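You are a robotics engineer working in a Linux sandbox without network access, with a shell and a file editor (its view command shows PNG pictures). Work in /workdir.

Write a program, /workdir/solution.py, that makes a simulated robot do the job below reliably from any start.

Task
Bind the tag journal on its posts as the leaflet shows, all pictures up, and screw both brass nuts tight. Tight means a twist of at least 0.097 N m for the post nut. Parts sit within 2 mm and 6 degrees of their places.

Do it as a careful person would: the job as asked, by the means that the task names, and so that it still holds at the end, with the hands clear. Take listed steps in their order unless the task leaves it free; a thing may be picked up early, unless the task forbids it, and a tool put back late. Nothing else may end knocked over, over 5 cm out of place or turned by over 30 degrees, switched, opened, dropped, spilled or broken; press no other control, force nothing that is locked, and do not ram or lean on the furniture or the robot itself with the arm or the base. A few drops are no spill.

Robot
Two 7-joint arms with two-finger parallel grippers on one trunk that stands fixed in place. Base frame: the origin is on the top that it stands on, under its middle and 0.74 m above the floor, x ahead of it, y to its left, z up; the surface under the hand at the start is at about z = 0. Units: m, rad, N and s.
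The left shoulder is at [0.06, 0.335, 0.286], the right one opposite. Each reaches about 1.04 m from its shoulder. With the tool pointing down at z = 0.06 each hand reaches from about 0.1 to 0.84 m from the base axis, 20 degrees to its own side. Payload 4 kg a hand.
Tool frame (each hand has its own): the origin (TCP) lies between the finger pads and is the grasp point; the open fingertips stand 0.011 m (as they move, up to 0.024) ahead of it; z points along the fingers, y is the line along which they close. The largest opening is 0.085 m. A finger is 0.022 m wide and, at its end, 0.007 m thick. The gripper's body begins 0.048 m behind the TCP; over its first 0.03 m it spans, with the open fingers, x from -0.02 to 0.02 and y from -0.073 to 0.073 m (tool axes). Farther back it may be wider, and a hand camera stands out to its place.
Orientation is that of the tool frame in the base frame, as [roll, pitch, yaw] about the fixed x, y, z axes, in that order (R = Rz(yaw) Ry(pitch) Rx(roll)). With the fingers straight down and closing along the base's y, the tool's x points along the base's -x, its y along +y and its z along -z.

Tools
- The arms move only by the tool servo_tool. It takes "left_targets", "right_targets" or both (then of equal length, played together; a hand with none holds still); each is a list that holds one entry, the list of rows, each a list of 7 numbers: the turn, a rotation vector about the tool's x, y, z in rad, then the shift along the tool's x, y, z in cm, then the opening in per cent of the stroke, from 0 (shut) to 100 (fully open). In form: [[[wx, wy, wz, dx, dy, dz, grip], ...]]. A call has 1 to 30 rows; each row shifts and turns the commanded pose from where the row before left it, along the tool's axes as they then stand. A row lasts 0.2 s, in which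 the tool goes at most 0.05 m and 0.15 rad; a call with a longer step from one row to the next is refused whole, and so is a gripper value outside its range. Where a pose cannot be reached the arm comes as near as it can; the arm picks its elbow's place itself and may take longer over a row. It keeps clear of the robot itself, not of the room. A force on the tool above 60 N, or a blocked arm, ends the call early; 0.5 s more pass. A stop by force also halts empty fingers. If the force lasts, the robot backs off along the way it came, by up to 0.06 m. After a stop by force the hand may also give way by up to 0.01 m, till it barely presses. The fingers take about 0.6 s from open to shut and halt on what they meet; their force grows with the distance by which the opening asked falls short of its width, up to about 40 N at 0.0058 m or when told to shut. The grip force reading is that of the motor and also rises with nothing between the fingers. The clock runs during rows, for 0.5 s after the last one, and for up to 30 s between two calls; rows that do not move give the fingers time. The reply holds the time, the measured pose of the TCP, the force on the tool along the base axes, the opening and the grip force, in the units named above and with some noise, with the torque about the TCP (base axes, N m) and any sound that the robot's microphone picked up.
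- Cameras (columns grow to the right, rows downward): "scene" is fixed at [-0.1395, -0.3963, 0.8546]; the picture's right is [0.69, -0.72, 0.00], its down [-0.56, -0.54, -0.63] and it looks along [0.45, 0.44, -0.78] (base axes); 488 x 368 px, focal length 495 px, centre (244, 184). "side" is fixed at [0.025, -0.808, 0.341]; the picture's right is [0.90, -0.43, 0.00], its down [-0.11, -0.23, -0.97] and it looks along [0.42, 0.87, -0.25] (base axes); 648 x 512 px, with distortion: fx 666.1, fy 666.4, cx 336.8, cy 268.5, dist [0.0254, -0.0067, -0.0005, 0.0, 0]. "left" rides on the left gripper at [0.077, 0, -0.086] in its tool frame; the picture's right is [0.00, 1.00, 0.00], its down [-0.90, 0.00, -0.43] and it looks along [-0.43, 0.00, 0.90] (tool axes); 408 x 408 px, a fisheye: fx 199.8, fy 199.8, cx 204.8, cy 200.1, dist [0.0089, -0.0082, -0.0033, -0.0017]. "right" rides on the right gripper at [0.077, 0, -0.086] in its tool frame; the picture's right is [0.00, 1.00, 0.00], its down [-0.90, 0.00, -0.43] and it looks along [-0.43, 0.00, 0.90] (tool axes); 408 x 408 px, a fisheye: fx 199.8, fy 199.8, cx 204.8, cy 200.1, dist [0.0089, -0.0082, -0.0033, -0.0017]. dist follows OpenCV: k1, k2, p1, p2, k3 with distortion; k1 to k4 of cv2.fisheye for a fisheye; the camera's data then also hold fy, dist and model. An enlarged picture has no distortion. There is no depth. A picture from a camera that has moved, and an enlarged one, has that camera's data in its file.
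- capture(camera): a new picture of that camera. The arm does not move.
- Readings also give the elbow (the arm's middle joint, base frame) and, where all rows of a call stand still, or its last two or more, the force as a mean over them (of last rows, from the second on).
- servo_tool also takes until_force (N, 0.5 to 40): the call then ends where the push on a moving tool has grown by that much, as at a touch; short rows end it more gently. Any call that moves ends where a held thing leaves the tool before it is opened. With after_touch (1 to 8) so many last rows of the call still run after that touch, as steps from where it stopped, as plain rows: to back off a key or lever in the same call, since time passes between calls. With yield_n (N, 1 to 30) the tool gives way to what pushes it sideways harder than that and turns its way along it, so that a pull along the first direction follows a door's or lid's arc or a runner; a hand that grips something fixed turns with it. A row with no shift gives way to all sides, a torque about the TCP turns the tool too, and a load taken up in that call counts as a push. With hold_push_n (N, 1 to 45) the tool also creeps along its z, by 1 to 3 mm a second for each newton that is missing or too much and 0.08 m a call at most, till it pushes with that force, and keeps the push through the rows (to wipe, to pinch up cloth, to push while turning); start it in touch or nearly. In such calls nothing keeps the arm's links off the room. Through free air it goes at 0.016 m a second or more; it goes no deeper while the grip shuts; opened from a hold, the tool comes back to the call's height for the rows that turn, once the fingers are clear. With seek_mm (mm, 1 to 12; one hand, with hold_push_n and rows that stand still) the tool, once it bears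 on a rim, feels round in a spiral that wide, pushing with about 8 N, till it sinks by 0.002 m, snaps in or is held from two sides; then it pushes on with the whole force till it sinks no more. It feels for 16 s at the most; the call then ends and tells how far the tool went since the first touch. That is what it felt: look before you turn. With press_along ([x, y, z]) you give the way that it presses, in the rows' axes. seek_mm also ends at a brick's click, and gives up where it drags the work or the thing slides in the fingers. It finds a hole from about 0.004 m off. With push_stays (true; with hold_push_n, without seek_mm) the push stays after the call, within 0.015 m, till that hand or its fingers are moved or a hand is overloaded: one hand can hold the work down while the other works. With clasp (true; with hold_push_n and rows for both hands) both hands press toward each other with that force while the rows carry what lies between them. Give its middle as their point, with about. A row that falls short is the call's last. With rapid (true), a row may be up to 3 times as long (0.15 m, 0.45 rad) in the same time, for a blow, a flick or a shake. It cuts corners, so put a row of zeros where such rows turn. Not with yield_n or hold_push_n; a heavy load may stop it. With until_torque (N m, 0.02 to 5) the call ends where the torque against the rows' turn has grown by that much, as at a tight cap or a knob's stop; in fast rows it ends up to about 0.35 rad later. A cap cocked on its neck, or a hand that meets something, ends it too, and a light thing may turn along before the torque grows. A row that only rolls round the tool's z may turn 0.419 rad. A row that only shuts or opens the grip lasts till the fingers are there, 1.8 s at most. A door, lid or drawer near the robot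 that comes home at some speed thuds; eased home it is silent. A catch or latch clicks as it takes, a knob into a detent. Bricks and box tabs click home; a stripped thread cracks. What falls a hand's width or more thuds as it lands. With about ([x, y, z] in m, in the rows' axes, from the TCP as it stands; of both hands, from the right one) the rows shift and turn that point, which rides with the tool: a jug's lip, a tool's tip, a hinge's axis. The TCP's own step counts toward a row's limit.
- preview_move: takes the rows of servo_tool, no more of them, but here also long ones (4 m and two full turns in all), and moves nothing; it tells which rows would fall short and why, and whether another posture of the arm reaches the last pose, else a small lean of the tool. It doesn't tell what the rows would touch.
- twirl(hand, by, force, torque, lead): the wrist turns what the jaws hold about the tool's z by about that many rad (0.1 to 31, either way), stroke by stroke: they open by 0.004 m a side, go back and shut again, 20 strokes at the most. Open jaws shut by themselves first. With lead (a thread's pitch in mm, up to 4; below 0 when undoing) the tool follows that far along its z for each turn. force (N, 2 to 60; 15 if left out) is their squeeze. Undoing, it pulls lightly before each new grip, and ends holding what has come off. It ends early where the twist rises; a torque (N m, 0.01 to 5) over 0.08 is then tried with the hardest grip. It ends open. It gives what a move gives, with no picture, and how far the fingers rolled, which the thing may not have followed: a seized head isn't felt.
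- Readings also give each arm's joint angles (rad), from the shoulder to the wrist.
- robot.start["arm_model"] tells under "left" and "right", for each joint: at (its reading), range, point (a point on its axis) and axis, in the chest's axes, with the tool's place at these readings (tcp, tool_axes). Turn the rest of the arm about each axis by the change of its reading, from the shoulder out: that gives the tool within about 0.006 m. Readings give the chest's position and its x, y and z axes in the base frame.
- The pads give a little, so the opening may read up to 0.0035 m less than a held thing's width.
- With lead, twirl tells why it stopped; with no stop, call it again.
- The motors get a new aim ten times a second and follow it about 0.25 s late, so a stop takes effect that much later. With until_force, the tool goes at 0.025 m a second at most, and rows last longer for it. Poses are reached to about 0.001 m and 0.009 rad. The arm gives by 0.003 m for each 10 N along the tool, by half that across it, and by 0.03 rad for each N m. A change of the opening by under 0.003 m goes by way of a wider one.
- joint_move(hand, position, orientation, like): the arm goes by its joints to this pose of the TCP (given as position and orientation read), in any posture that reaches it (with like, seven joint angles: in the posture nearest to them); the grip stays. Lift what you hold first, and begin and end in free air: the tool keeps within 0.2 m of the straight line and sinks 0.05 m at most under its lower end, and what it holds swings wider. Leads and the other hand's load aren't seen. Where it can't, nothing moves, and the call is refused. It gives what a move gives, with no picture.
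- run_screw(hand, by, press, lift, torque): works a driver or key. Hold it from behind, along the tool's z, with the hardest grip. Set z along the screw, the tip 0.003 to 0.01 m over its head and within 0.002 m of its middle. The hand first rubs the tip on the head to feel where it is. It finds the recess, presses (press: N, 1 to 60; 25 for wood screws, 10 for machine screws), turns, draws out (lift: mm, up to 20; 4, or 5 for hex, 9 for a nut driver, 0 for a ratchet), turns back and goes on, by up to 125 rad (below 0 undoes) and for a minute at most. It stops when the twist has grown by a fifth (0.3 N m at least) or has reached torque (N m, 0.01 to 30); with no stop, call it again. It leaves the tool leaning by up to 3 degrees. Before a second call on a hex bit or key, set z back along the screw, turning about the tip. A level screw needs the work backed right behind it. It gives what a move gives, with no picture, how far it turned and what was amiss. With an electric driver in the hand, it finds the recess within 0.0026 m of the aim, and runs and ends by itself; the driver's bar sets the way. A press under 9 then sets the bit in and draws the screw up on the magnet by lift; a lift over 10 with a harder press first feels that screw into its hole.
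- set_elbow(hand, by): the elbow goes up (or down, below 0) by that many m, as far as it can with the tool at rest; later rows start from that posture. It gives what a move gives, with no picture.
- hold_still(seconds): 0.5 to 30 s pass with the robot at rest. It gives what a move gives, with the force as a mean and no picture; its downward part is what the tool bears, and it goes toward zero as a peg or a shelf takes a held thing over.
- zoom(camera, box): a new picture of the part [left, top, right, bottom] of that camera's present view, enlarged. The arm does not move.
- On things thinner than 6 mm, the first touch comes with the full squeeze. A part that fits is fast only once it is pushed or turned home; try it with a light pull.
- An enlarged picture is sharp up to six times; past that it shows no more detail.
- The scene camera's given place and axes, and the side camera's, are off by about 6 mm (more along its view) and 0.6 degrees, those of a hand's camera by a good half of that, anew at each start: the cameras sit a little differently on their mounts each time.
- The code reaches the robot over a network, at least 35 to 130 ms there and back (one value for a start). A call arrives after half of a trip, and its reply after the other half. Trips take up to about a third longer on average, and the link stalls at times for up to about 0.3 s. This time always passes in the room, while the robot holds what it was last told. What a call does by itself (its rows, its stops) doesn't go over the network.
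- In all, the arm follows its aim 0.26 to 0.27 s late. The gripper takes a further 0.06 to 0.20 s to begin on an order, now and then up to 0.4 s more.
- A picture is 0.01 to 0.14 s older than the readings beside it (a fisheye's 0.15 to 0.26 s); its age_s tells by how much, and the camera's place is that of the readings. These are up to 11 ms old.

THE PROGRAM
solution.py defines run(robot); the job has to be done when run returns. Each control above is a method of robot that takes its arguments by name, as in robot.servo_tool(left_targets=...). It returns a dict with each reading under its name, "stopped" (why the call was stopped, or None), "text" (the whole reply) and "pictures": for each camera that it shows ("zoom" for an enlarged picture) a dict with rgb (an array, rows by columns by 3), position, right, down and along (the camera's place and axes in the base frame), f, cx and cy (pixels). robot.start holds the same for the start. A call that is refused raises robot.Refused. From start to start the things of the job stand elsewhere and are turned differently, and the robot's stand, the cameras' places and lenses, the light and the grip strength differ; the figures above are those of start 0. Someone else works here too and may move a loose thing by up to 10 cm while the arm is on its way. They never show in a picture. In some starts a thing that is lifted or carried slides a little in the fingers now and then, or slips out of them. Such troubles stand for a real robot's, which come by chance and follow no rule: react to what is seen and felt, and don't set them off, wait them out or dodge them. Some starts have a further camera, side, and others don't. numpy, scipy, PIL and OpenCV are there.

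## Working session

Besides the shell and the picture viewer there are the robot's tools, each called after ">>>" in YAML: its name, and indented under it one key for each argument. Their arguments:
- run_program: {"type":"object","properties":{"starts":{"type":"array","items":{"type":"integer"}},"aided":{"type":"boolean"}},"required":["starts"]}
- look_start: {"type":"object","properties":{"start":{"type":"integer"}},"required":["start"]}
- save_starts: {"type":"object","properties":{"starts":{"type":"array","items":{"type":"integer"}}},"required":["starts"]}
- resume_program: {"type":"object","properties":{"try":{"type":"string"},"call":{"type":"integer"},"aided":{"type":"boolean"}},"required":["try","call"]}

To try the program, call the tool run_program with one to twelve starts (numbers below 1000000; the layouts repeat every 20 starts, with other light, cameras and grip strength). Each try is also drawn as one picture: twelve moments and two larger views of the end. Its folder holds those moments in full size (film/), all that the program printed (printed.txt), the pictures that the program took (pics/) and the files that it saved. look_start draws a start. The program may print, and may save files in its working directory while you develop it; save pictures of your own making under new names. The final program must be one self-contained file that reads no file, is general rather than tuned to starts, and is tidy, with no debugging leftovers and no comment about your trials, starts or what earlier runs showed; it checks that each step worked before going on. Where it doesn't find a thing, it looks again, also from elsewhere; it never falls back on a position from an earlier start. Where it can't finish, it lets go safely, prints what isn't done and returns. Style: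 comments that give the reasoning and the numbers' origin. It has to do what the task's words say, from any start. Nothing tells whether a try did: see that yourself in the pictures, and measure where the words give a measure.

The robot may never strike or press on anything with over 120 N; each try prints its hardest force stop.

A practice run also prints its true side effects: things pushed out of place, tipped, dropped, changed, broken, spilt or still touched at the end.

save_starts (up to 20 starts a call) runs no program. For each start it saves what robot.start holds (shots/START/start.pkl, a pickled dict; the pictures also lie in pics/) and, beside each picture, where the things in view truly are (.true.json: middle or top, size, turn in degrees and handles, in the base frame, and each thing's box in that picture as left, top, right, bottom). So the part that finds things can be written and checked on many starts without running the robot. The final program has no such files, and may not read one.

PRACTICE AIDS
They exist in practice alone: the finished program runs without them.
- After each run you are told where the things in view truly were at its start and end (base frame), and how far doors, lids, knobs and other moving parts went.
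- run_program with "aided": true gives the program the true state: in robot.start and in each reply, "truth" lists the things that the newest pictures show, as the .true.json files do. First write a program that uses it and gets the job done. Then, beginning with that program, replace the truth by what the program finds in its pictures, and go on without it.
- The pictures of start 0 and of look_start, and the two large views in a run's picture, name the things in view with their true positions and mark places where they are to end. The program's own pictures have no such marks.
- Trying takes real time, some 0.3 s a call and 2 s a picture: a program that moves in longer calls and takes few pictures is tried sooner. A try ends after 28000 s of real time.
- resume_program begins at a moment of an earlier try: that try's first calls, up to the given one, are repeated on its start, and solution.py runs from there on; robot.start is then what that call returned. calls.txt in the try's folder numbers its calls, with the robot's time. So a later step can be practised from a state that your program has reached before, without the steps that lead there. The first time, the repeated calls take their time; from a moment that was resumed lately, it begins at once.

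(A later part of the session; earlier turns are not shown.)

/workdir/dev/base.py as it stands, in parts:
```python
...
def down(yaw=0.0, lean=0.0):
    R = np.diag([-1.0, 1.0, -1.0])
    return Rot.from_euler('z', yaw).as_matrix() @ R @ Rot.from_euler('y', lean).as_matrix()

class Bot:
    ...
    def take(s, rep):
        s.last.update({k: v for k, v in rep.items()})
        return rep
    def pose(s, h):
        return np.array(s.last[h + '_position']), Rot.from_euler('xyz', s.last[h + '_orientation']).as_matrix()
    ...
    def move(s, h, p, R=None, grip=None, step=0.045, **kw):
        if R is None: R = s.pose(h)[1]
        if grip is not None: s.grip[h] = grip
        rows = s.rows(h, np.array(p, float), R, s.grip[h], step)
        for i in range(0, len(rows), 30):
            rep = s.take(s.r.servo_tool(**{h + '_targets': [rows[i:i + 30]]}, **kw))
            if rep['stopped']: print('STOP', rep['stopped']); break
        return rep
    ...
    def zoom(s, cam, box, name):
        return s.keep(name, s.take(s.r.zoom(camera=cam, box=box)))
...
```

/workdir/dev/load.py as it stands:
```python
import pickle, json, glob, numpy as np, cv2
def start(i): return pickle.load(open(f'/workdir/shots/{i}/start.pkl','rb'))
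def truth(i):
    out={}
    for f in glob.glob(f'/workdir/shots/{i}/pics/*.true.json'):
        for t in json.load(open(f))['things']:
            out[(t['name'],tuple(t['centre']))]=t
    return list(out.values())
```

>>> run_program:
  starts: [0]
  aided: true

```text
start 0: the program ran to its end; ended at 13 s after 16 calls; force stops 0; side effects: none; picture: runs/003_start0/film.png
truly, at the start (base frame, m): page block middle [0.268, 0.195, 0.019], turned -89.0 degrees; spacer strip middle [0.268, -0.15, 0.018], turned -90.0 degrees; page block middle [0.388, 0.342, 0.019], turned -89.0 degrees; spacer strip middle [0.268, -0.196, 0.018], turned -90.0 degrees; page block middle [0.264, 0.338, 0.019], turned -89.0 degrees; spacer strip middle [0.268, -0.242, 0.018], turned -90.0 degrees; page block middle [0.392, 0.198, 0.019], turned -89.0 degrees; spacer strip middle [0.267, -0.288, 0.018], turned -90.0 degrees; front cover middle [0.39, -0.197, 0.018], turned -90.0 degrees; leather strip middle [0.267, -0.334, 0.018], turned -90.0 degrees; post nut middle [0.104, -0.124, 0.007], turned -103.0 degrees; post nut middle [0.211, -0.244, 0.015], turned 148.0 degrees; leaflet middle [0.599, 0.039, 0.133], turned -91.0 degrees; spacer board middle [0.328, -0.242, 0.008], turned -90.0 degrees; back cover middle [0.295, -0.005, 0.048], turned -90.0 degrees; page board middle [0.328, 0.269, 0.008], turned -89.0 degrees
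truly, at the end (base frame, m): page block middle [0.268, 0.195, 0.019], turned -89.0 degrees; spacer strip middle [0.268, -0.15, 0.018], turned -90.0 degrees; page block middle [0.388, 0.342, 0.019], turned -89.0 degrees; spacer strip middle [0.268, -0.196, 0.018], turned -90.0 degrees; page block middle [0.264, 0.338, 0.019], turned -89.0 degrees; spacer strip middle [0.268, -0.242, 0.018], turned -90.0 degrees; page block middle [0.392, 0.198, 0.019], turned -89.0 degrees; spacer strip middle [0.267, -0.288, 0.018], turned -90.0 degrees; front cover middle [0.39, -0.197, 0.018], turned -90.0 degrees; leather strip middle [0.267, -0.334, 0.018], turned -90.0 degrees; post nut middle [0.104, -0.124, 0.007], turned -103.0 degrees; post nut middle [0.211, -0.244, 0.015], turned 148.0 degrees; spacer board middle [0.328, -0.242, 0.008], turned -90.0 degrees; page board middle [0.328, 0.269, 0.008], turned -89.0 degrees; back cover middle [0.295, -0.005, 0.048], turned -90.0 degrees; binding jig middle [0.295, -0.005, 0.014], turned -90.0 degrees
time: 2.2
left_position: [0.441, 0.1303, 0.2622]
left_orientation: [-3.141, 0.0, -3.142]
left_force: [-0.2, 0.7, 0.5]
left_moment: [-0.01, 0.02, 0.0]
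left_finger_gap: 0.0853
left_finger_force: 0.1
left_joint angles: [0.049, 0.4, -0.618, 1.588, 0.241, 1.232, 2.431]
left_elbow: [0.2199, 0.3274, 0.6752]
right_position: [0.3285, -0.3989, 0.2997]
right_orientation: [3.14, 0.005, -3.141]
right_force: [-0.3, -0.7, -0.5]
right_moment: [-0.01, -0.01, 0.04]
right_finger_gap: 0.0853
right_finger_force: 0.0
right_joint angles: [-1.744, 0.304, -1.782, 1.913, 0.305, 1.302, 3.011]
right_elbow: [0.0277, -0.446, 0.69]
right joints allow a turn about the tool's z of: [6.283, -1.047]
chest position: [-0.0001, 0.0002, 0.2859]
chest axes: [[1.0, 0.0, 0.0], [0.0, 1.0, 0.0], [0.0, 0.0, 1.0]]
dict_keys([]) dict_keys(['stopped', 'text', 'time', 'left_position', 'left_orientation', 'left_force', 'left_moment', 'left_finger_gap', 'left_finger_force', 'left_joint angles', 'left_elbow', 'right_position', 'right_orientation', 'right_force', 'right_moment', 'right_finger_gap', 'right_finger_force', 'right_joint angles', 'right_elbow', "right joints allow a turn about the tool's z of", 'chest position', 'chest axes', 'truth', 'pictures'])
2.06 times; it has an f, cx and cy of its own
{'zoom': {'position': array([ 0.025, -0.808,  0.341]), 'right': array([ 0.9019, -0.432 ,  0.    ]), 'down': array([-0.1092, -0.2279, -0.9675]), 'along': array([ 0.418 ,  0.8726, -0.2527]), 'f': 1369.4, 'cx': 71.4, 'cy': 284.1, 'age_s': 0.084}}
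0.48 times; it has an f, cx and cy of its own
{'zoom': {'position': array([ 2.522e-01, -2.000e-04,  2.891e-01]), 'right': array([0.0034, 1.    , 0.0017]), 'down': array([ 0.5871, -0.0033,  0.8095]), 'along': array([ 0.8095, -0.0018, -0.5872]), 'f': 95.1, 'cx': 203.8, 'cy': 203.8, 'age_s': 0.207}}
```

```bash
cd /workdir; ls -R runs/003_start0 | head -80; cat runs/003_start0/calls.txt | cut -c1-200
```

```text
runs/003_start0:
c1.pkl
c2.pkl
c3.pkl
c4.pkl
calls.txt
film
film.png
pics
printed.txt
solution.py
z0.pkl
z1.pkl
z2.pkl
z3.pkl
z4.pkl

runs/003_start0/film:
00_0s.png
01_0s.png
02_7s.png
03_7s.png
04_7s.png
05_7s.png
06_12s.png
07_12s.png
08_12s.png
09_12s.png
10_13s.png
11_13s.png

runs/003_start0/pics:
000_left.json
000_left.png
000_right.json
000_right.png
000_scene.json
000_scene.png
000_side.json
000_side.png
003_zoom.json
003_zoom.png
007_right.json
007_right.png
008_zoom.json
008_zoom.png
010_right.json
010_right.png
011_zoom.json
011_zoom.png
013_right.json
013_right.png
014_zoom.json
014_zoom.png
017_left.json
017_left.png
018_zoom.json
018_zoom.png
1 2.2 s servo_tool
2 4.3 s servo_tool
3 4.3 s zoom
4 6.6 s servo_tool
5 8.0 s servo_tool
6 8.0 s capture
7 8.1 s zoom
8 9.5 s servo_tool
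9 9.5 s capture
10 9.6 s zoom
11 11.5 s servo_tool
12 11.5 s capture
13 11.6 s zoom
14 13.2 s servo_tool
15 13.2 s capture
16 13.3 s zoom
```

View /workdir/runs/003_start0/film.png

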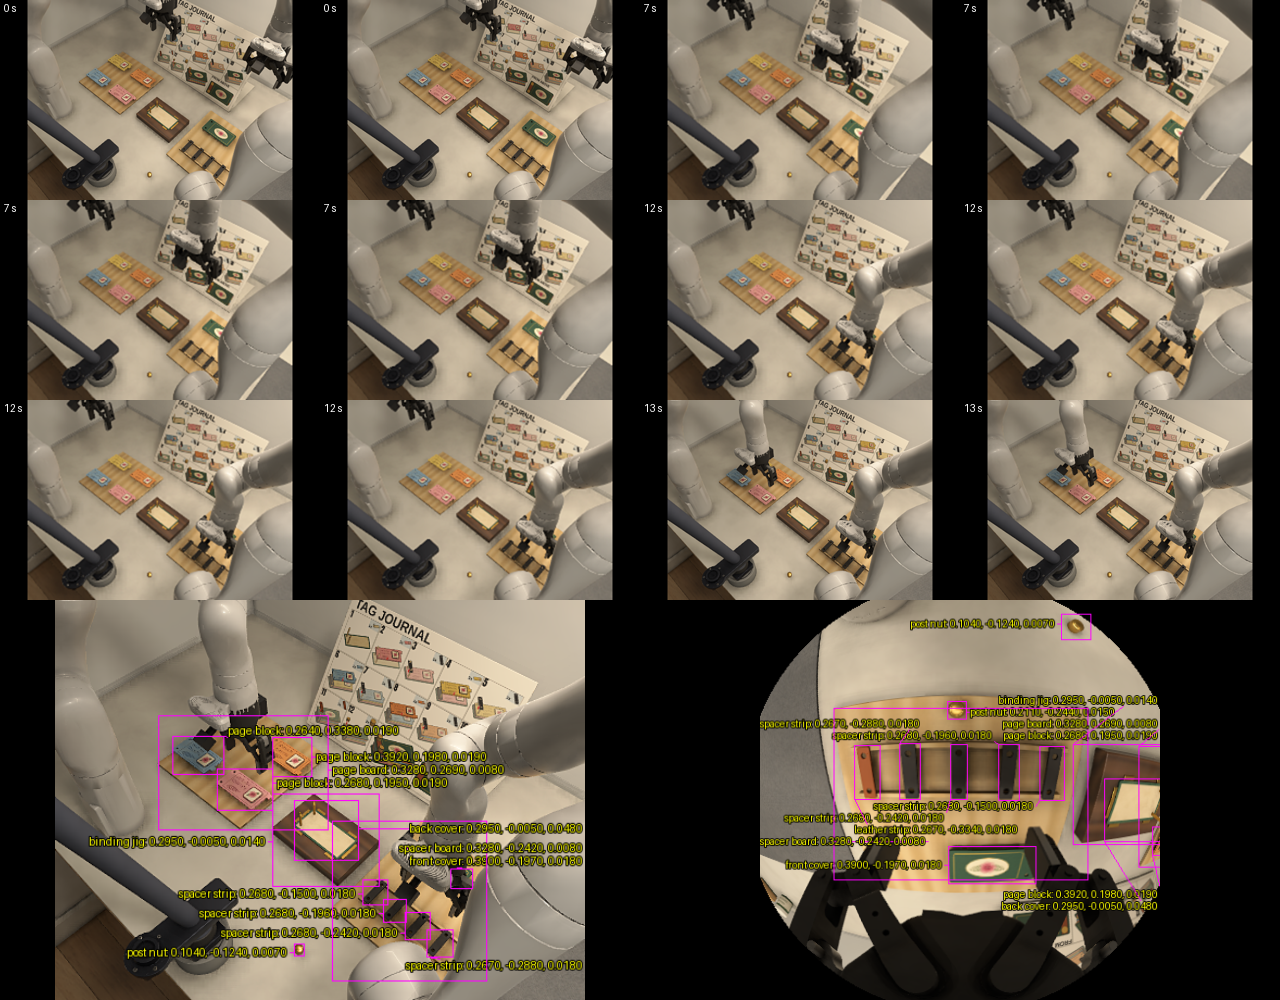

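```bash
cd /workdir/runs/003_start0/pics; python3 -c "
import cv2,numpy as np
a=cv2.imread('003_zoom.png');print(a.shape)
cv2.imwrite('/workdir/dev/v1.png',cv2.resize(a,None,fx=2,fy=2,interpolation=cv2.INTER_CUBIC))
ims=[cv2.resize(cv2.imread(f),(612,612),interpolation=cv2.INTER_CUBIC) for f in ['007_right.png','010_right.png','013_right.png','011_zoom.png','014_zoom.png','018_zoom.png']]
cv2.imwrite('/workdir/dev/v2.png',np.vstack([np.hstack(ims[:3]),np.hstack(ims[3:])]))
"; cat 011_zoom.json
```

```text
(513, 648, 3)
{"position": [0.252, -0.0016, 0.2377], "right": [-0.0063, 1.0, 0.0058], "down": [0.9022, 0.0032, 0.4312], "along": [0.4311, 0.0079, -0.9022], "f": 424.8, "cx": 203.1, "cy": 383.4, "age_s": 0.216}
```

View /workdir/dev/v1.png

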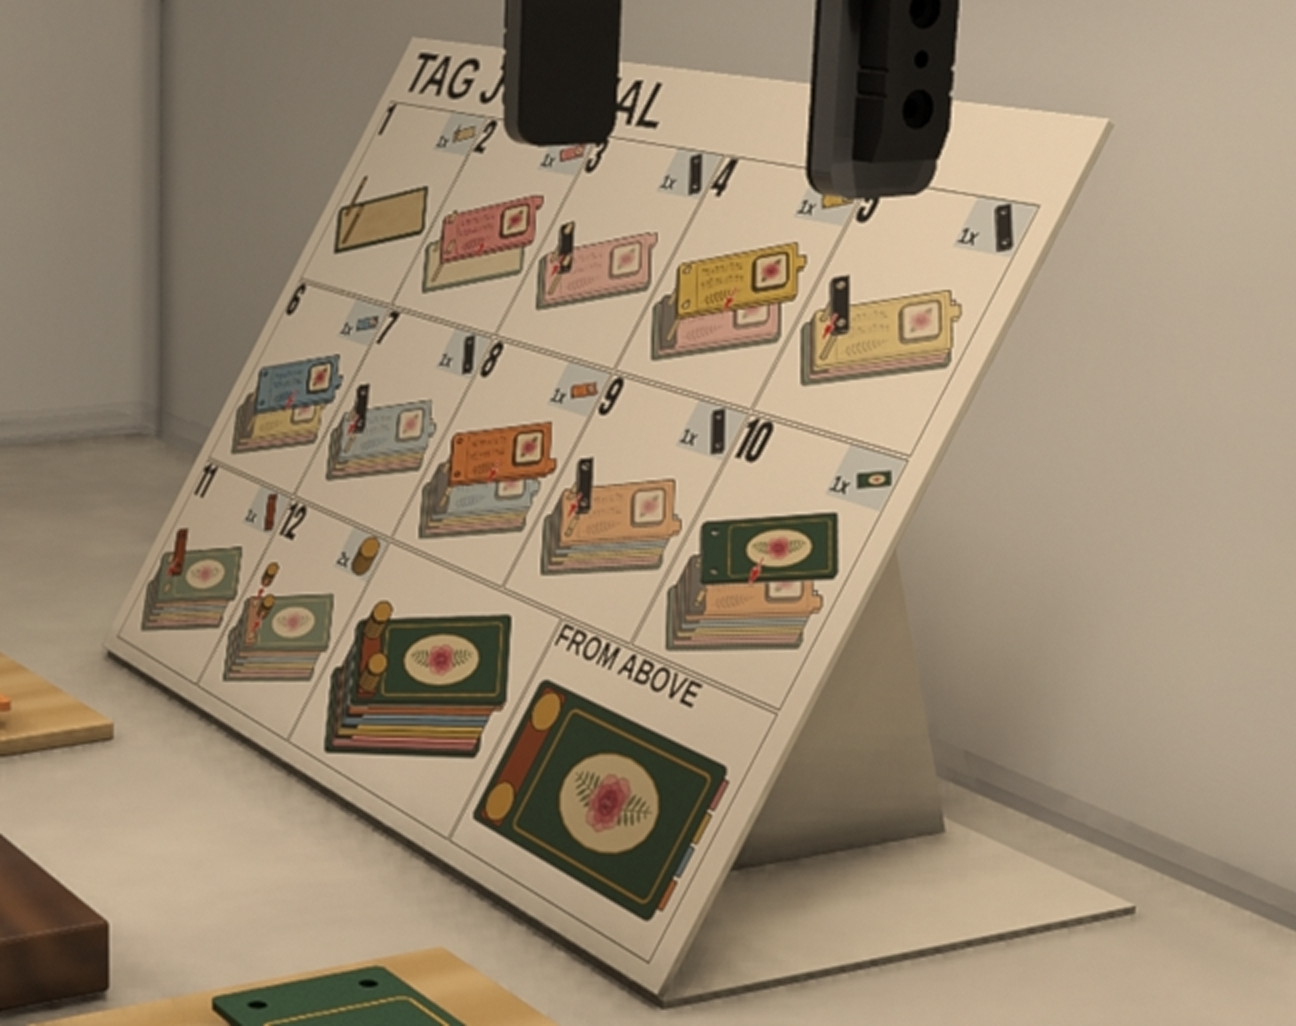

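View /workdir/dev/v2.png

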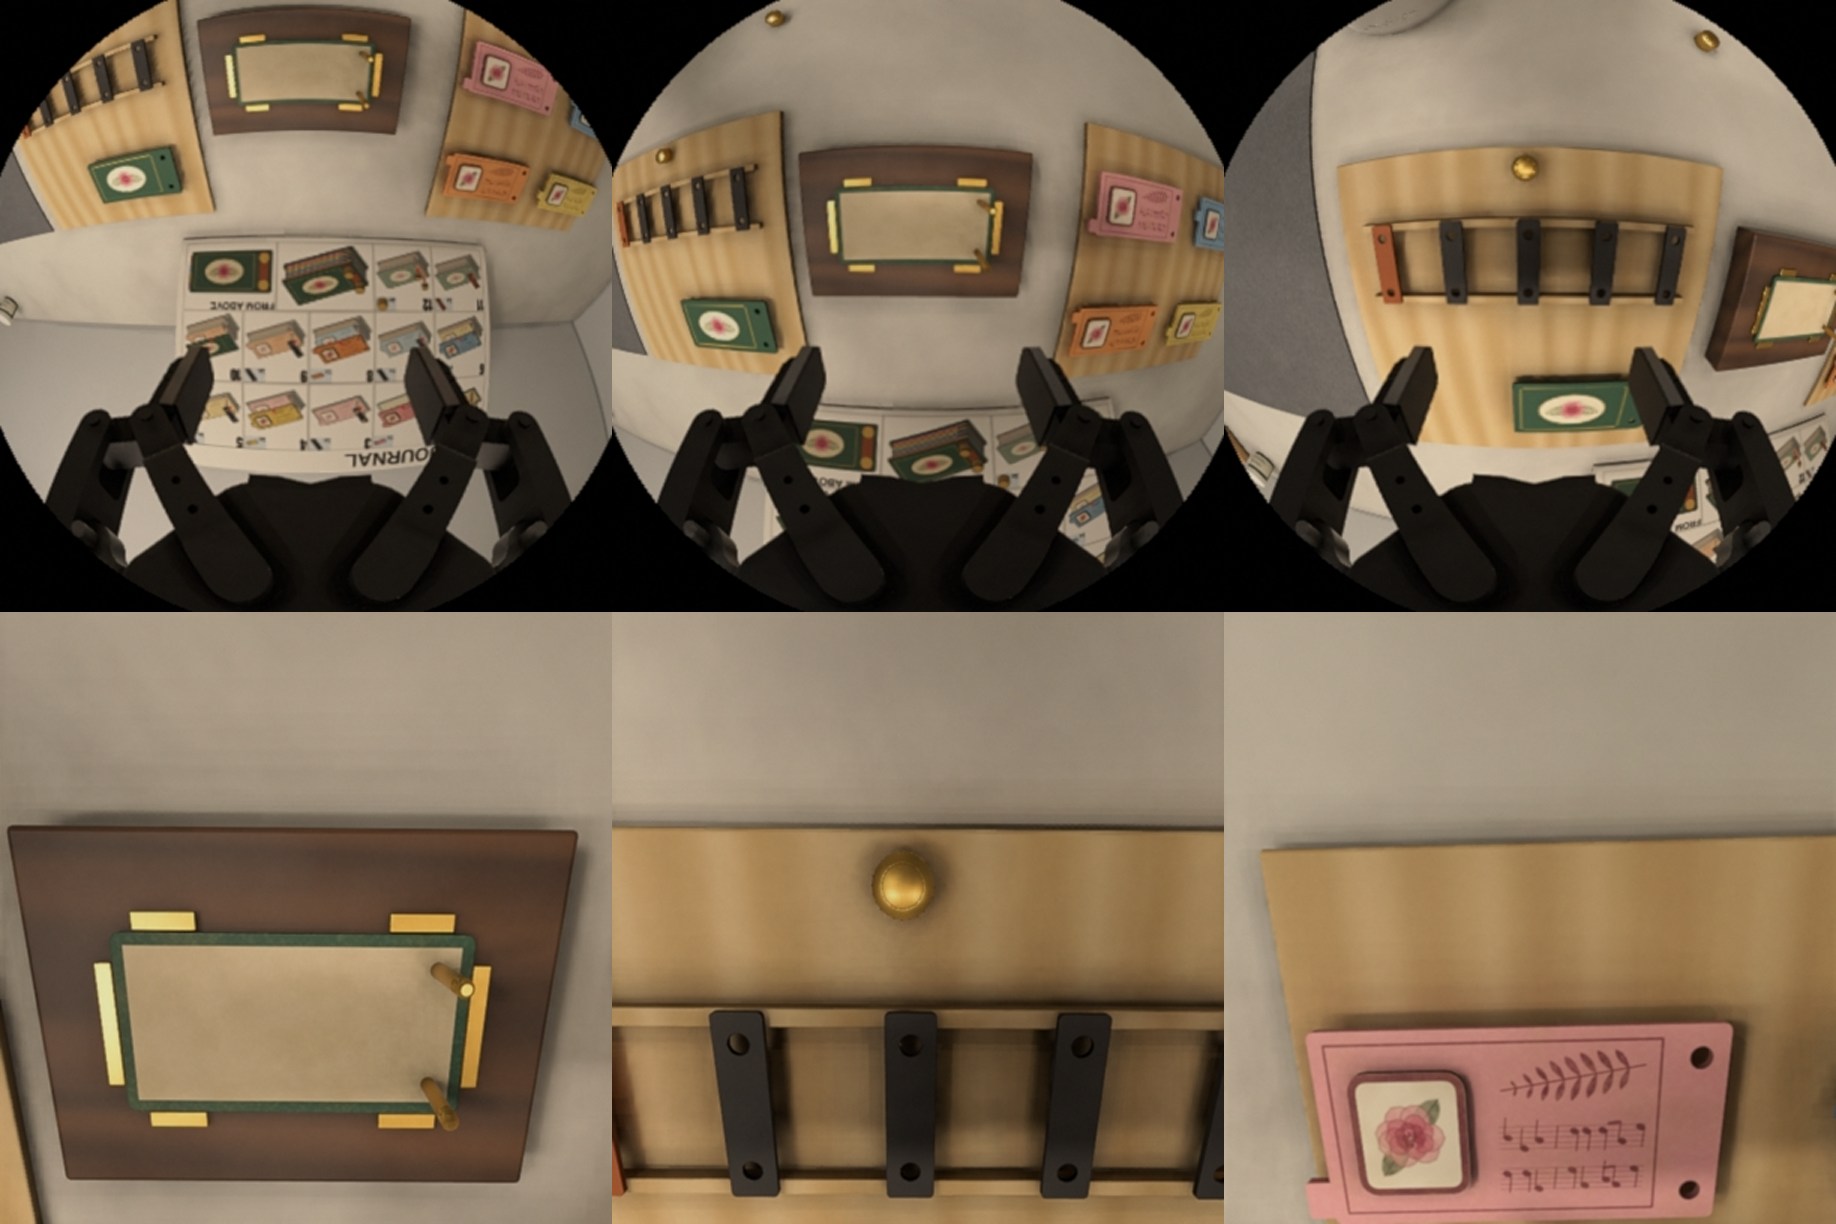

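```bash
cd /workdir/dev; cat > cam.py <<'E'
import numpy as np, cv2
def project(pic, P):
    P=np.atleast_2d(P); A=np.array([pic['right'],pic['down'],pic['along']])
    q=(P-pic['position'])@A.T
    f,fy=pic['f'],pic.get('fy',pic['f'])
    m=pic.get('model')
    if m=='fisheye':
        r=np.hypot(q[:,0],q[:,1])+1e-12; t=np.arctan2(r,q[:,2]); k=pic['dist']
        s=t*(1+k[0]*t**2+k[1]*t**4+k[2]*t**6+k[3]*t**8)/r
        x,y=q[:,0]*s,q[:,1]*s
    else:
        x,y=q[:,0]/q[:,2],q[:,1]/q[:,2]
        if m=='radial':
            k=pic['dist']; r2=x*x+y*y; g=1+k[0]*r2+k[1]*r2*r2+k[4]*r2**3
            x,y=x*g+2*k[2]*x*y+k[3]*(r2+2*x*x), y*g+k[2]*(r2+2*y*y)+2*k[3]*x*y
    return np.c_[x*f+pic['cx'],y*fy+pic['cy']]
def rectify(pic,o,u,v,nu,nv):
    g=np.array(o)+np.arange(nv)[:,None,None]*np.array(v)+np.arange(nu)[None,:,None]*np.array(u)
    px=project(pic,g.reshape(-1,3)).reshape(nv,nu,2).astype(np.float32)
    return cv2.remap(pic['rgb'],px[...,0],px[...,1],cv2.INTER_CUBIC)
E
python3 -c "
from load import *; from cam import *
ims=[]
for i in range(20):
    s=start(i); T=[t for t in truth(i) if t['name']=='leaflet']
    c=np.array(T[0]['centre']) if T else np.array([.6,.15,.133]); yaw=np.radians(T[0]['yaw'] if T else -90)
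    u=np.array([np.cos(yaw),np.sin(yaw),0]); n=np.array([-u[1],u[0],0])
    v=-(n*0.185+np.array([0,0,.265])); v/=np.linalg.norm(v)
    row=[]
    for cam in ['scene','side']:
        row.append(rectify(s['pictures'][cam],c-u*.22-v*.17,u*.0018,v*.0018,244,190))
    im=np.hstack(row)[:,:,::-1].copy(); cv2.putText(im,str(i),(3,15),0,.5,(0,0,255),2); ims.append(im)
cv2.imwrite('v1.png',np.vstack([np.hstack(ims[r*4:r*4+4]) for r in range(5)]))
"
cd /workdir; cat dev/base.py dev/cam.py > solution.py; cat >> solution.py <<'E'

CAMP = np.array([0.077, 0, -0.086])
def settle(b, h, p, R):
    b.move(h, p, R)
    b.take(b.r.hold_still(seconds=0.5))
def shot(b, h, P, rad, name):
    p, R = b.pose(h)
    pic = dict(b.r.start['pictures'][h])
    pic['position'] = p + R @ CAMP
    pic['right'] = R @ [0, 1, 0]; pic['down'] = R @ [-0.9022, 0, -0.4312]; pic['along'] = R @ [-0.4312, 0, 0.9022]
    c = project(pic, np.array(P))[0]
    r = pic['f'] * rad / np.linalg.norm(np.array(P) - pic['position'])
    box = [int(np.clip(v, 0, 407)) for v in (c[0] - r, c[1] - r, c[0] + r, c[1] + r)]
    rep = b.zoom(h, box, name)
    print(name, box, rep['text'], p, b.last[h + '_orientation'])
def over(b, h, P, yaw, dist, lean=0., off=0.045):
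    R = down(yaw, lean)
    settle(b, h, np.array(P) - R @ [off, 0, dist], R)

def run(robot):
    b = Bot(robot)
    b.move('left', [0.30, 0.35, 0.25], down())
    for a in (1.57, -1.57):
        print(robot.preview_move(left_targets=[[[0, 0, a, 0, 0, 0, 100]]])['text'])
        print(robot.preview_move(right_targets=[[[0, 0, a, 0, 0, 0, 100]]])['text'])
    b.move('right', [0.33, -0.10, 0.25], down())
    J = [0.295, -0.005, 0.029]; PT = [0.295, 0.044, 0.069]
    h = 'right'
    over(b, h, J, 0, 0.10); shot(b, h, J, 0.08, 'j0'); shot(b, h, PT, 0.035, 'p0')
    over(b, h, J, -0.8, 0.10); shot(b, h, J, 0.08, 'j1'); shot(b, h, PT, 0.035, 'p1')
    over(b, h, J, -1.57, 0.10); shot(b, h, J, 0.08, 'j2'); shot(b, h, PT, 0.035, 'p2')
    print(b.last['text'], b.last['right_joint angles'])
    over(b, h, PT, -1.57, 0.03, 0, 0.04); shot(b, h, PT, 0.03, 'p3')
    over(b, h, PT, -1.57, 0.05, 0, -0.02); shot(b, h, [0.295, 0.044, 0.05], 0.035, 'p4')
    over(b, h, J, -1.57, 0.10, -0.4); shot(b, h, J, 0.08, 'j3'); shot(b, h, PT, 0.035, 'p5')
    S = [0.268, -0.242, 0.019]
    over(b, h, S, -1.57, 0.10)
    over(b, h, S, -1.57, 0.03, 0, 0.06); shot(b, h, S, 0.035, 's0')
    over(b, h, S, -1.57, 0.03, 0, 0.0); shot(b, h, S, 0.035, 's1')
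    S = [0.267, -0.334, 0.019]
    over(b, h, S, -1.57, 0.03, 0, 0.06); shot(b, h, S, 0.035, 'l0')
    N = [0.211, -0.244, 0.015]
    over(b, h, N, -1.57, 0.04, 0, 0.0); shot(b, h, N, 0.02, 'n0')
    over(b, h, N, -1.57, 0.04, 0, 0.06); shot(b, h, N, 0.02, 'n1')
    C = [0.39, -0.197, 0.019]
    over(b, h, C, -1.57, 0.04, 0, 0.05); shot(b, h, C, 0.065, 'c0')
    over(b, h, C, -1.57, 0.04, 0, -0.03); shot(b, h, C, 0.065, 'c1')
    b.move(h, [0.33, -0.3, 0.2])
    h = 'left'
    b.move(h, [0.3, 0.25, 0.2], down(1.57))
    b.move(h, [0.3, 0.25, 0.2], down(3.1))
    b.move(h, [0.3, 0.25, 0.2], down(-1.57))
    print(b.last['text'])
    for k, P in enumerate([[0.268, 0.195, 0.02], [0.388, 0.342, 0.02], [0.264, 0.338, 0.02], [0.392, 0.198, 0.02]]):
        over(b, h, P, -1.57, 0.04, 0, 0.05); shot(b, h, P, 0.065, f'g{k}')
    over(b, h, P, -1.57, 0.04, 0, -0.05); shot(b, h, P, 0.065, f'g4')
    shot(b, h, np.array(P) + [0, .048, 0], 0.035, f'g5')
    over(b, h, P, -3.1, 0.04, 0, -0.03); shot(b, h, P, 0.065, f'g6')
    over(b, h, PT, -1.57, 0.1, 0, 0.04); print(b.last['text'])
    over(b, h, PT, -1.57, 0.03, 0, 0.04); shot(b, h, PT, 0.03, 'p6')
    print(b.last['left_joint angles'])
E
```

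```text
(no output)
```

View /workdir/dev/v1.png

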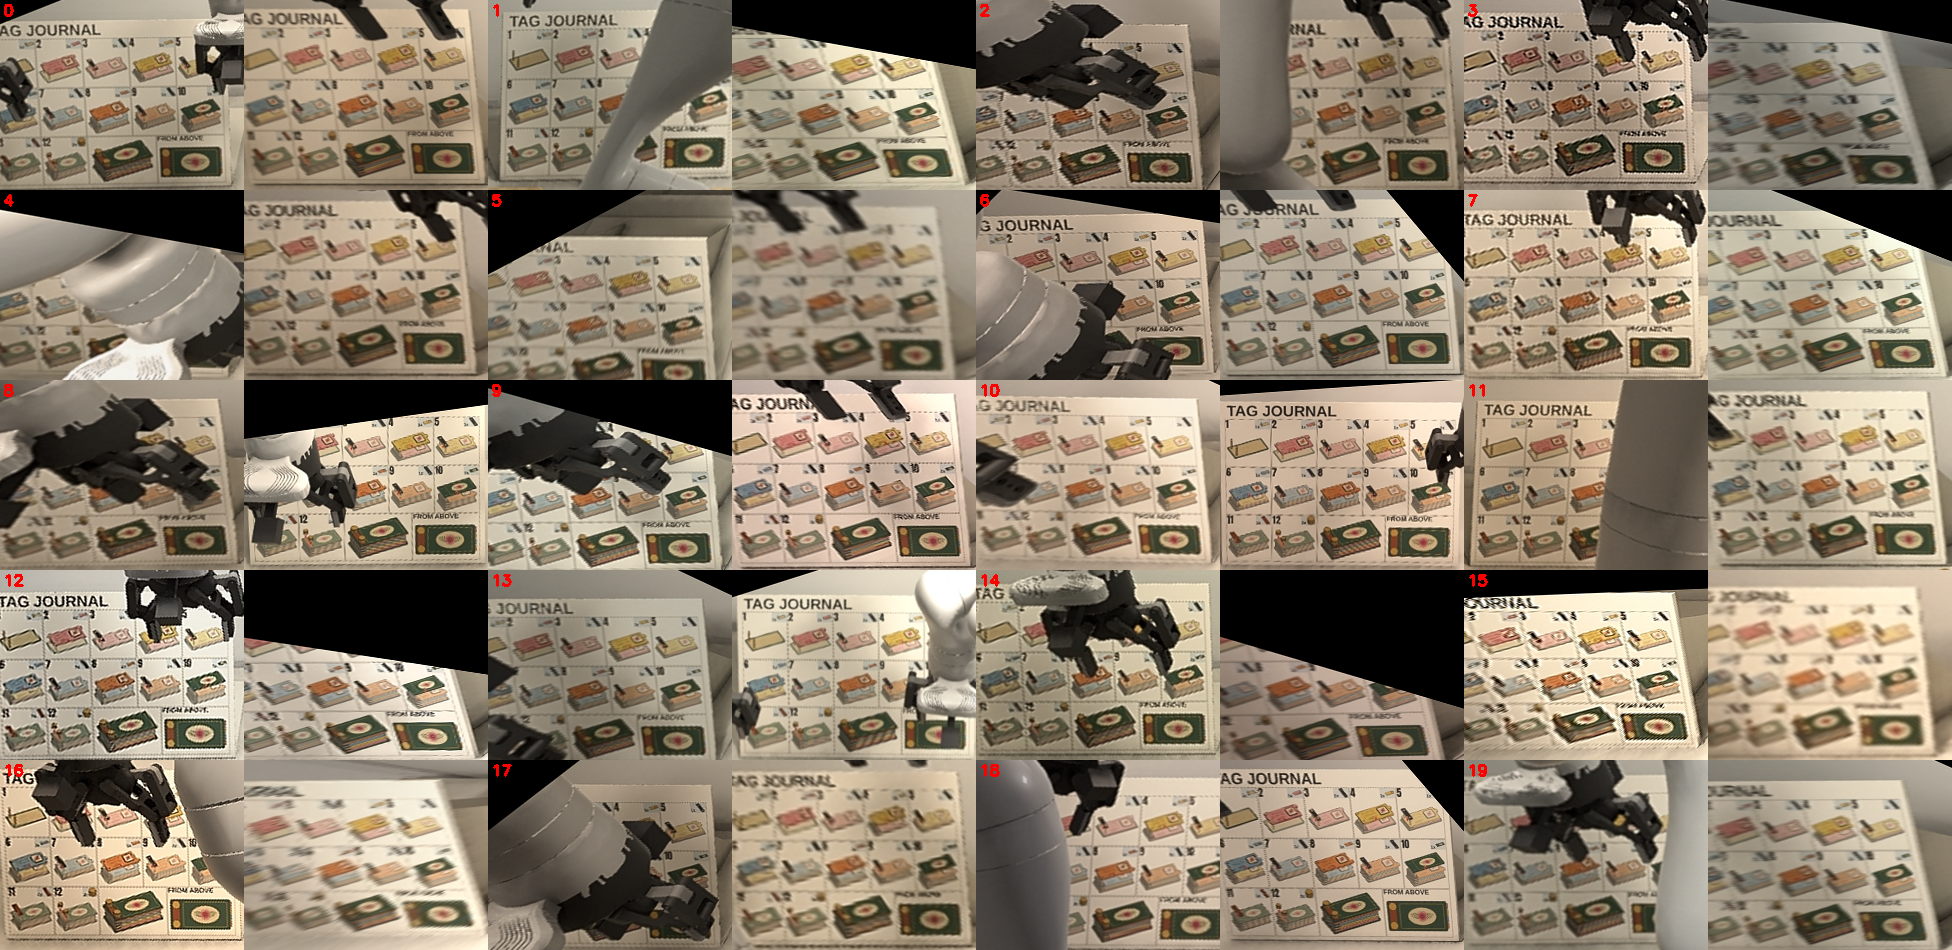

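>>> run_program:
  starts: [0]

```text
start 0: the program ran to its end; ended at 77 s after 79 calls; force stops 0; side effects: none; picture: runs/004_start0/film.png
truly, at the start (base frame, m): page block middle [0.268, 0.195, 0.019], turned -89.0 degrees; spacer strip middle [0.268, -0.15, 0.018], turned -90.0 degrees; page block middle [0.388, 0.342, 0.019], turned -89.0 degrees; spacer strip middle [0.268, -0.196, 0.018], turned -90.0 degrees; page block middle [0.264, 0.338, 0.019], turned -89.0 degrees; spacer strip middle [0.268, -0.242, 0.018], turned -90.0 degrees; page block middle [0.392, 0.198, 0.019], turned -89.0 degrees; spacer strip middle [0.267, -0.288, 0.018], turned -90.0 degrees; front cover middle [0.39, -0.197, 0.018], turned -90.0 degrees; leather strip middle [0.267, -0.334, 0.018], turned -90.0 degrees; post nut middle [0.104, -0.124, 0.007], turned -103.0 degrees; post nut middle [0.211, -0.244, 0.015], turned 148.0 degrees; leaflet middle [0.599, 0.039, 0.133], turned -91.0 degrees; spacer board middle [0.328, -0.242, 0.008], turned -90.0 degrees; back cover middle [0.295, -0.005, 0.048], turned -90.0 degrees; page board middle [0.328, 0.269, 0.008], turned -89.0 degrees
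truly, at the end (base frame, m): page block middle [0.268, 0.195, 0.019], turned -89.0 degrees; spacer strip middle [0.268, -0.15, 0.018], turned -90.0 degrees; page block middle [0.388, 0.342, 0.019], turned -89.0 degrees; spacer strip middle [0.268, -0.196, 0.018], turned -90.0 degrees; page block middle [0.264, 0.338, 0.019], turned -89.0 degrees; spacer strip middle [0.268, -0.242, 0.018], turned -90.0 degrees; page block middle [0.392, 0.198, 0.019], turned -89.0 degrees; spacer strip middle [0.267, -0.288, 0.018], turned -90.0 degrees; front cover middle [0.39, -0.197, 0.018], turned -90.0 degrees; leather strip middle [0.267, -0.334, 0.018], turned -90.0 degrees; post nut middle [0.104, -0.124, 0.007], turned -103.0 degrees; post nut middle [0.211, -0.244, 0.015], turned 148.0 degrees; back cover middle [0.295, -0.005, 0.048], turned -90.0 degrees; binding jig middle [0.295, -0.005, 0.014], turned -90.0 degrees; spacer board middle [0.328, -0.242, 0.008], turned -90.0 degrees; page board middle [0.328, 0.269, 0.008], turned -89.0 degrees
1995]
left_orientation: [3.135, 0.0, 1.565]
left_force: [-0.6, -0.2, -0.4]
left_moment: [-0.01, 0.0, 0.01]
left_finger_gap: 0.0853
left_finger_force: 0.1
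left_joint angles: [-0.436, 0.047, -0.771, 2.217, 0.045, 0.885, -1.927]
left_elbow: [0.0714, 0.3409, 0.705]
right_position: [0.3275, -0.3003, 0.2002]
right_orientation: [-3.14, 0.0, 1.568]
right_force: [0.5, -0.8, 0.7]
right_moment: [-0.01, -0.03, 0.02]
right_finger_gap: 0.0853
right_finger_force: 0.0
right_joint angles: [-0.897, 0.97, -1.929, 2.162, 0.885, 1.496, 0.216]
right_elbow: [0.2657, -0.6071, 0.5299]
left joints allow a turn about the tool's z of: [6.283, -1.047]
chest position: [-0.0001, 0.0002, 0.2859]
chest axes: [[1.0, 0.0, 0.0], [0.0, 1.0, 0.0], [0.0, 0.0, 1.0]]
g0 [105, 53, 308, 256] 1.44 times; it has an f, cx and cy of its own [0.2671 0.1461 0.0595] [-3.136, 0.002, 1.576]
g1 [105, 52, 303, 250] 1.48 times; it has an f, cx and cy of its own [0.3884 0.2914 0.0624] [-3.141, -0.004, 1.573]
g2 [78, 57, 277, 256] 1.45 times; it has an f, cx and cy of its own [0.2811 0.29   0.0595] [3.141, -0.004, 1.565]
g3 [105, 53, 304, 253] 1.48 times; it has an f, cx and cy of its own [0.392  0.1489 0.0618] [-3.142, 0.009, 1.574]
g4 [132, 194, 278, 340] 2.19 times; it has an f, cx and cy of its own [0.3915 0.2458 0.0599] [3.141, -0.005, 1.572]
g5 [158, 173, 252, 268] 4.09 times; it has an f, cx and cy of its own [0.3915 0.2458 0.0599] [3.141, -0.005, 1.572]
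g6 [124, 175, 281, 332] 2.07 times; it has an f, cx and cy of its own [0.4234 0.1979 0.0592] [3.141, -0.001, 0.042]
time: 74.5
left_position: [0.2957, 0.0054, 0.1691]
left_orientation: [3.14, 0.0, 1.572]
left_force: [-0.7, 0.6, -0.1]
left_mean force: [0.05, -0.08, -0.18]
left_moment: [0.0, 0.02, -0.02]
left_finger_gap: 0.0853
left_finger_force: 0.0
left_joint angles: [0.454, 0.475, -0.681, 1.852, 0.367, 0.941, -2.873]
left_elbow: [0.2336, 0.2542, 0.6651]
right_position: [0.3276, -0.3002, 0.2002]
right_orientation: [-3.14, 0.0, 1.568]
right_force: [-0.7, 0.3, -0.7]
right_mean force: [0.3, 0.21, 0.02]
right_moment: [0.03, -0.03, -0.01]
right_finger_gap: 0.0853
right_finger_force: 0.0
right_joint angles: [-0.897, 0.97, -1.929, 2.162, 0.885, 1.496, 0.216]
right_elbow: [0.2642, -0.6085, 0.5255]
chest position: [-0.0001, 0.0002, 0.2859]
chest axes: [[1.0, 0.0, 0.0], [0.0, 1.0, 0.0], [0.0, 0.0, 1.0]]
p6 [156, 124, 252, 220] 3.96 times; it has an f, cx and cy of its own [0.2952 0.0046 0.1012] [3.14, 0.0, 1.572]
[0.641, 0.548, -0.424, 1.944, 0.335, 0.716, -2.836]
```

```bash
cd /workdir/dev; grep -v -E "^(left|right|chest)_?" ../runs/004_start0/printed.txt | cut -c1-330 | head -50; cat > mont.py <<'E'
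import sys,pickle,cv2,numpy as np
def mont(ims,names=None,cols=4,size=480,out='/workdir/dev/v1.png',rgb=True):
    o=[]
    for i,im in enumerate(ims):
        im=np.ascontiguousarray(im[:,:,::-1] if rgb else im)
        s=size/max(im.shape[:2]); im=cv2.resize(im,None,fx=s,fy=s,interpolation=cv2.INTER_CUBIC if s>1 else cv2.INTER_AREA)
        c=np.zeros((size,size,3),np.uint8); c[:im.shape[0],:im.shape[1]]=im[:size,:size]
        if names: cv2.putText(c,str(names[i]),(3,15),0,.5,(0,0,255),1)
        o.append(c)
    while len(o)%cols: o.append(o[0]*0)
    cv2.imwrite(out,np.vstack([np.hstack(o[r:r+cols]) for r in range(0,len(o),cols)]))
if __name__=='__main__':
    d=sys.argv[1]; names=sys.argv[3:]
    mont([list(pickle.load(open(f'{d}/{n}.pkl','rb'))['pictures'].values())[0]['rgb'] for n in names],names,out=sys.argv[2])
E
python3 mont.py ../runs/004_start0 v1.png j0 j1 j2 j3 p0 p1 p2 p3 p4 p5 p6 l0;  python3 mont.py ../runs/004_start0 v2.png s0 s1 n0 n1 c0 c1 g0 g1 g2 g3 g4 g5
```

```text
every row is in reach
every row is in reach
every row is in reach
j0 [117, 62, 285, 230] 1.88 times; it has an f, cx and cy of its own [ 0.3389 -0.0023  0.1296] [3.14, -0.007, 3.141]
p0 [220, 112, 309, 201] 3.76 times; it has an f, cx and cy of its own [ 0.3389 -0.0023  0.1296] [3.14, -0.007, 3.141]
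j1 [120, 58, 290, 228] 1.83 times; it has an f, cx and cy of its own [ 0.327  -0.0387  0.1286] [-3.141, 0.002, 2.344]
p1 [206, 59, 300, 153] 2.89 times; it has an f, cx and cy of its own [ 0.327  -0.0387  0.1286] [-3.141, 0.002, 2.344]
j2 [119, 60, 289, 230] 1.84 times; it has an f, cx and cy of its own [ 0.2949 -0.05    0.1284] [3.14, 0.0, 1.572]
p2 [157, 39, 252, 135] 2.79 times; it has an f, cx and cy of its own [ 0.2949 -0.05    0.1284] [3.14, 0.0, 1.572]
2.79 times; it has an f, cx and cy of its own [0.527, 0.435, -0.456, 2.026, 0.279, 0.74, 0.419]
p3 [155, 122, 253, 219] 3.87 times; it has an f, cx and cy of its own [0.2952 0.0034 0.1004] [3.14, 0.0, 1.573]
p4 [167, 185, 244, 261] 5.07 times; it has an f, cx and cy of its own [0.2937 0.0649 0.1188] [3.14, 0.0, 1.573]
j3 [118, 59, 288, 229] 1.83 times; it has an f, cx and cy of its own [ 0.2963 -0.0084  0.1387] [-3.14, 0.396, 1.567]
p5 [148, 59, 256, 167] 2.86 times; it has an f, cx and cy of its own [ 0.2963 -0.0084  0.1387] [-3.14, 0.396, 1.567]
s0 [159, 95, 251, 188] 3.85 times; it has an f, cx and cy of its own [ 0.2678 -0.2956  0.0825] [-3.138, 0.002, 1.572]
s1 [152, 178, 252, 278] 3.79 times; it has an f, cx and cy of its own [ 0.2699 -0.2412  0.0493] [-3.138, 0.002, 1.572]
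l0 [164, 256, 237, 330] 4.21 times; it has an f, cx and cy of its own [ 0.2708 -0.2599  0.0496] [-3.138, 0.002, 1.572]
n0 [96, 179, 150, 233] 6.20 times; it has an f, cx and cy of its own [ 0.2693 -0.2582  0.0496] [-3.138, 0.002, 1.572]
n1 [99, 175, 153, 229] 6.31 times; it has an f, cx and cy of its own [ 0.2675 -0.2602  0.0507] [-3.133, 0.007, 1.573]
c0 [103, 51, 304, 253] 1.45 times; it has an f, cx and cy of its own [ 0.3907 -0.2478  0.0587] [-3.14, -0.005, 1.574]
c1 [125, 174, 284, 333] 2.04 times; it has an f, cx and cy of its own [ 0.3903 -0.167   0.0564] [-3.14, 0.0, 1.567]
time: 51.5
g0 [105, 53, 308, 256] 1.44 times; it has an f, cx and cy of its own [0.2671 0.1461 0.0595] [-3.136, 0.002, 1.576]
g1 [105, 52, 303, 250] 1.48 times; it has an f, cx and cy of its own [0.3884 0.2914 0.0624] [-3.141, -0.004, 1.573]
g2 [78, 57, 277, 256] 1.45 times; it has an f, cx and cy of its own [0.2811 0.29   0.0595] [3.141, -0.004, 1.565]
g3 [105, 53, 304, 253] 1.48 times; it has an f, cx and cy of its own [0.392  0.1489 0.0618] [-3.142, 0.009, 1.574]
g4 [132, 194, 278, 340] 2.19 times; it has an f, cx and cy of its own [0.3915 0.2458 0.0599] [3.141, -0.005, 1.572]
g5 [158, 173, 252, 268] 4.09 times; it has an f, cx and cy of its own [0.3915 0.2458 0.0599] [3.141, -0.005, 1.572]
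g6 [124, 175, 281, 332] 2.07 times; it has an f, cx and cy of its own [0.4234 0.1979 0.0592] [3.141, -0.001, 0.042]
time: 74.5
p6 [156, 124, 252, 220] 3.96 times; it has an f, cx and cy of its own [0.2952 0.0046 0.1012] [3.14, 0.0, 1.572]
[0.641, 0.548, -0.424, 1.944, 0.335, 0.716, -2.836]
```

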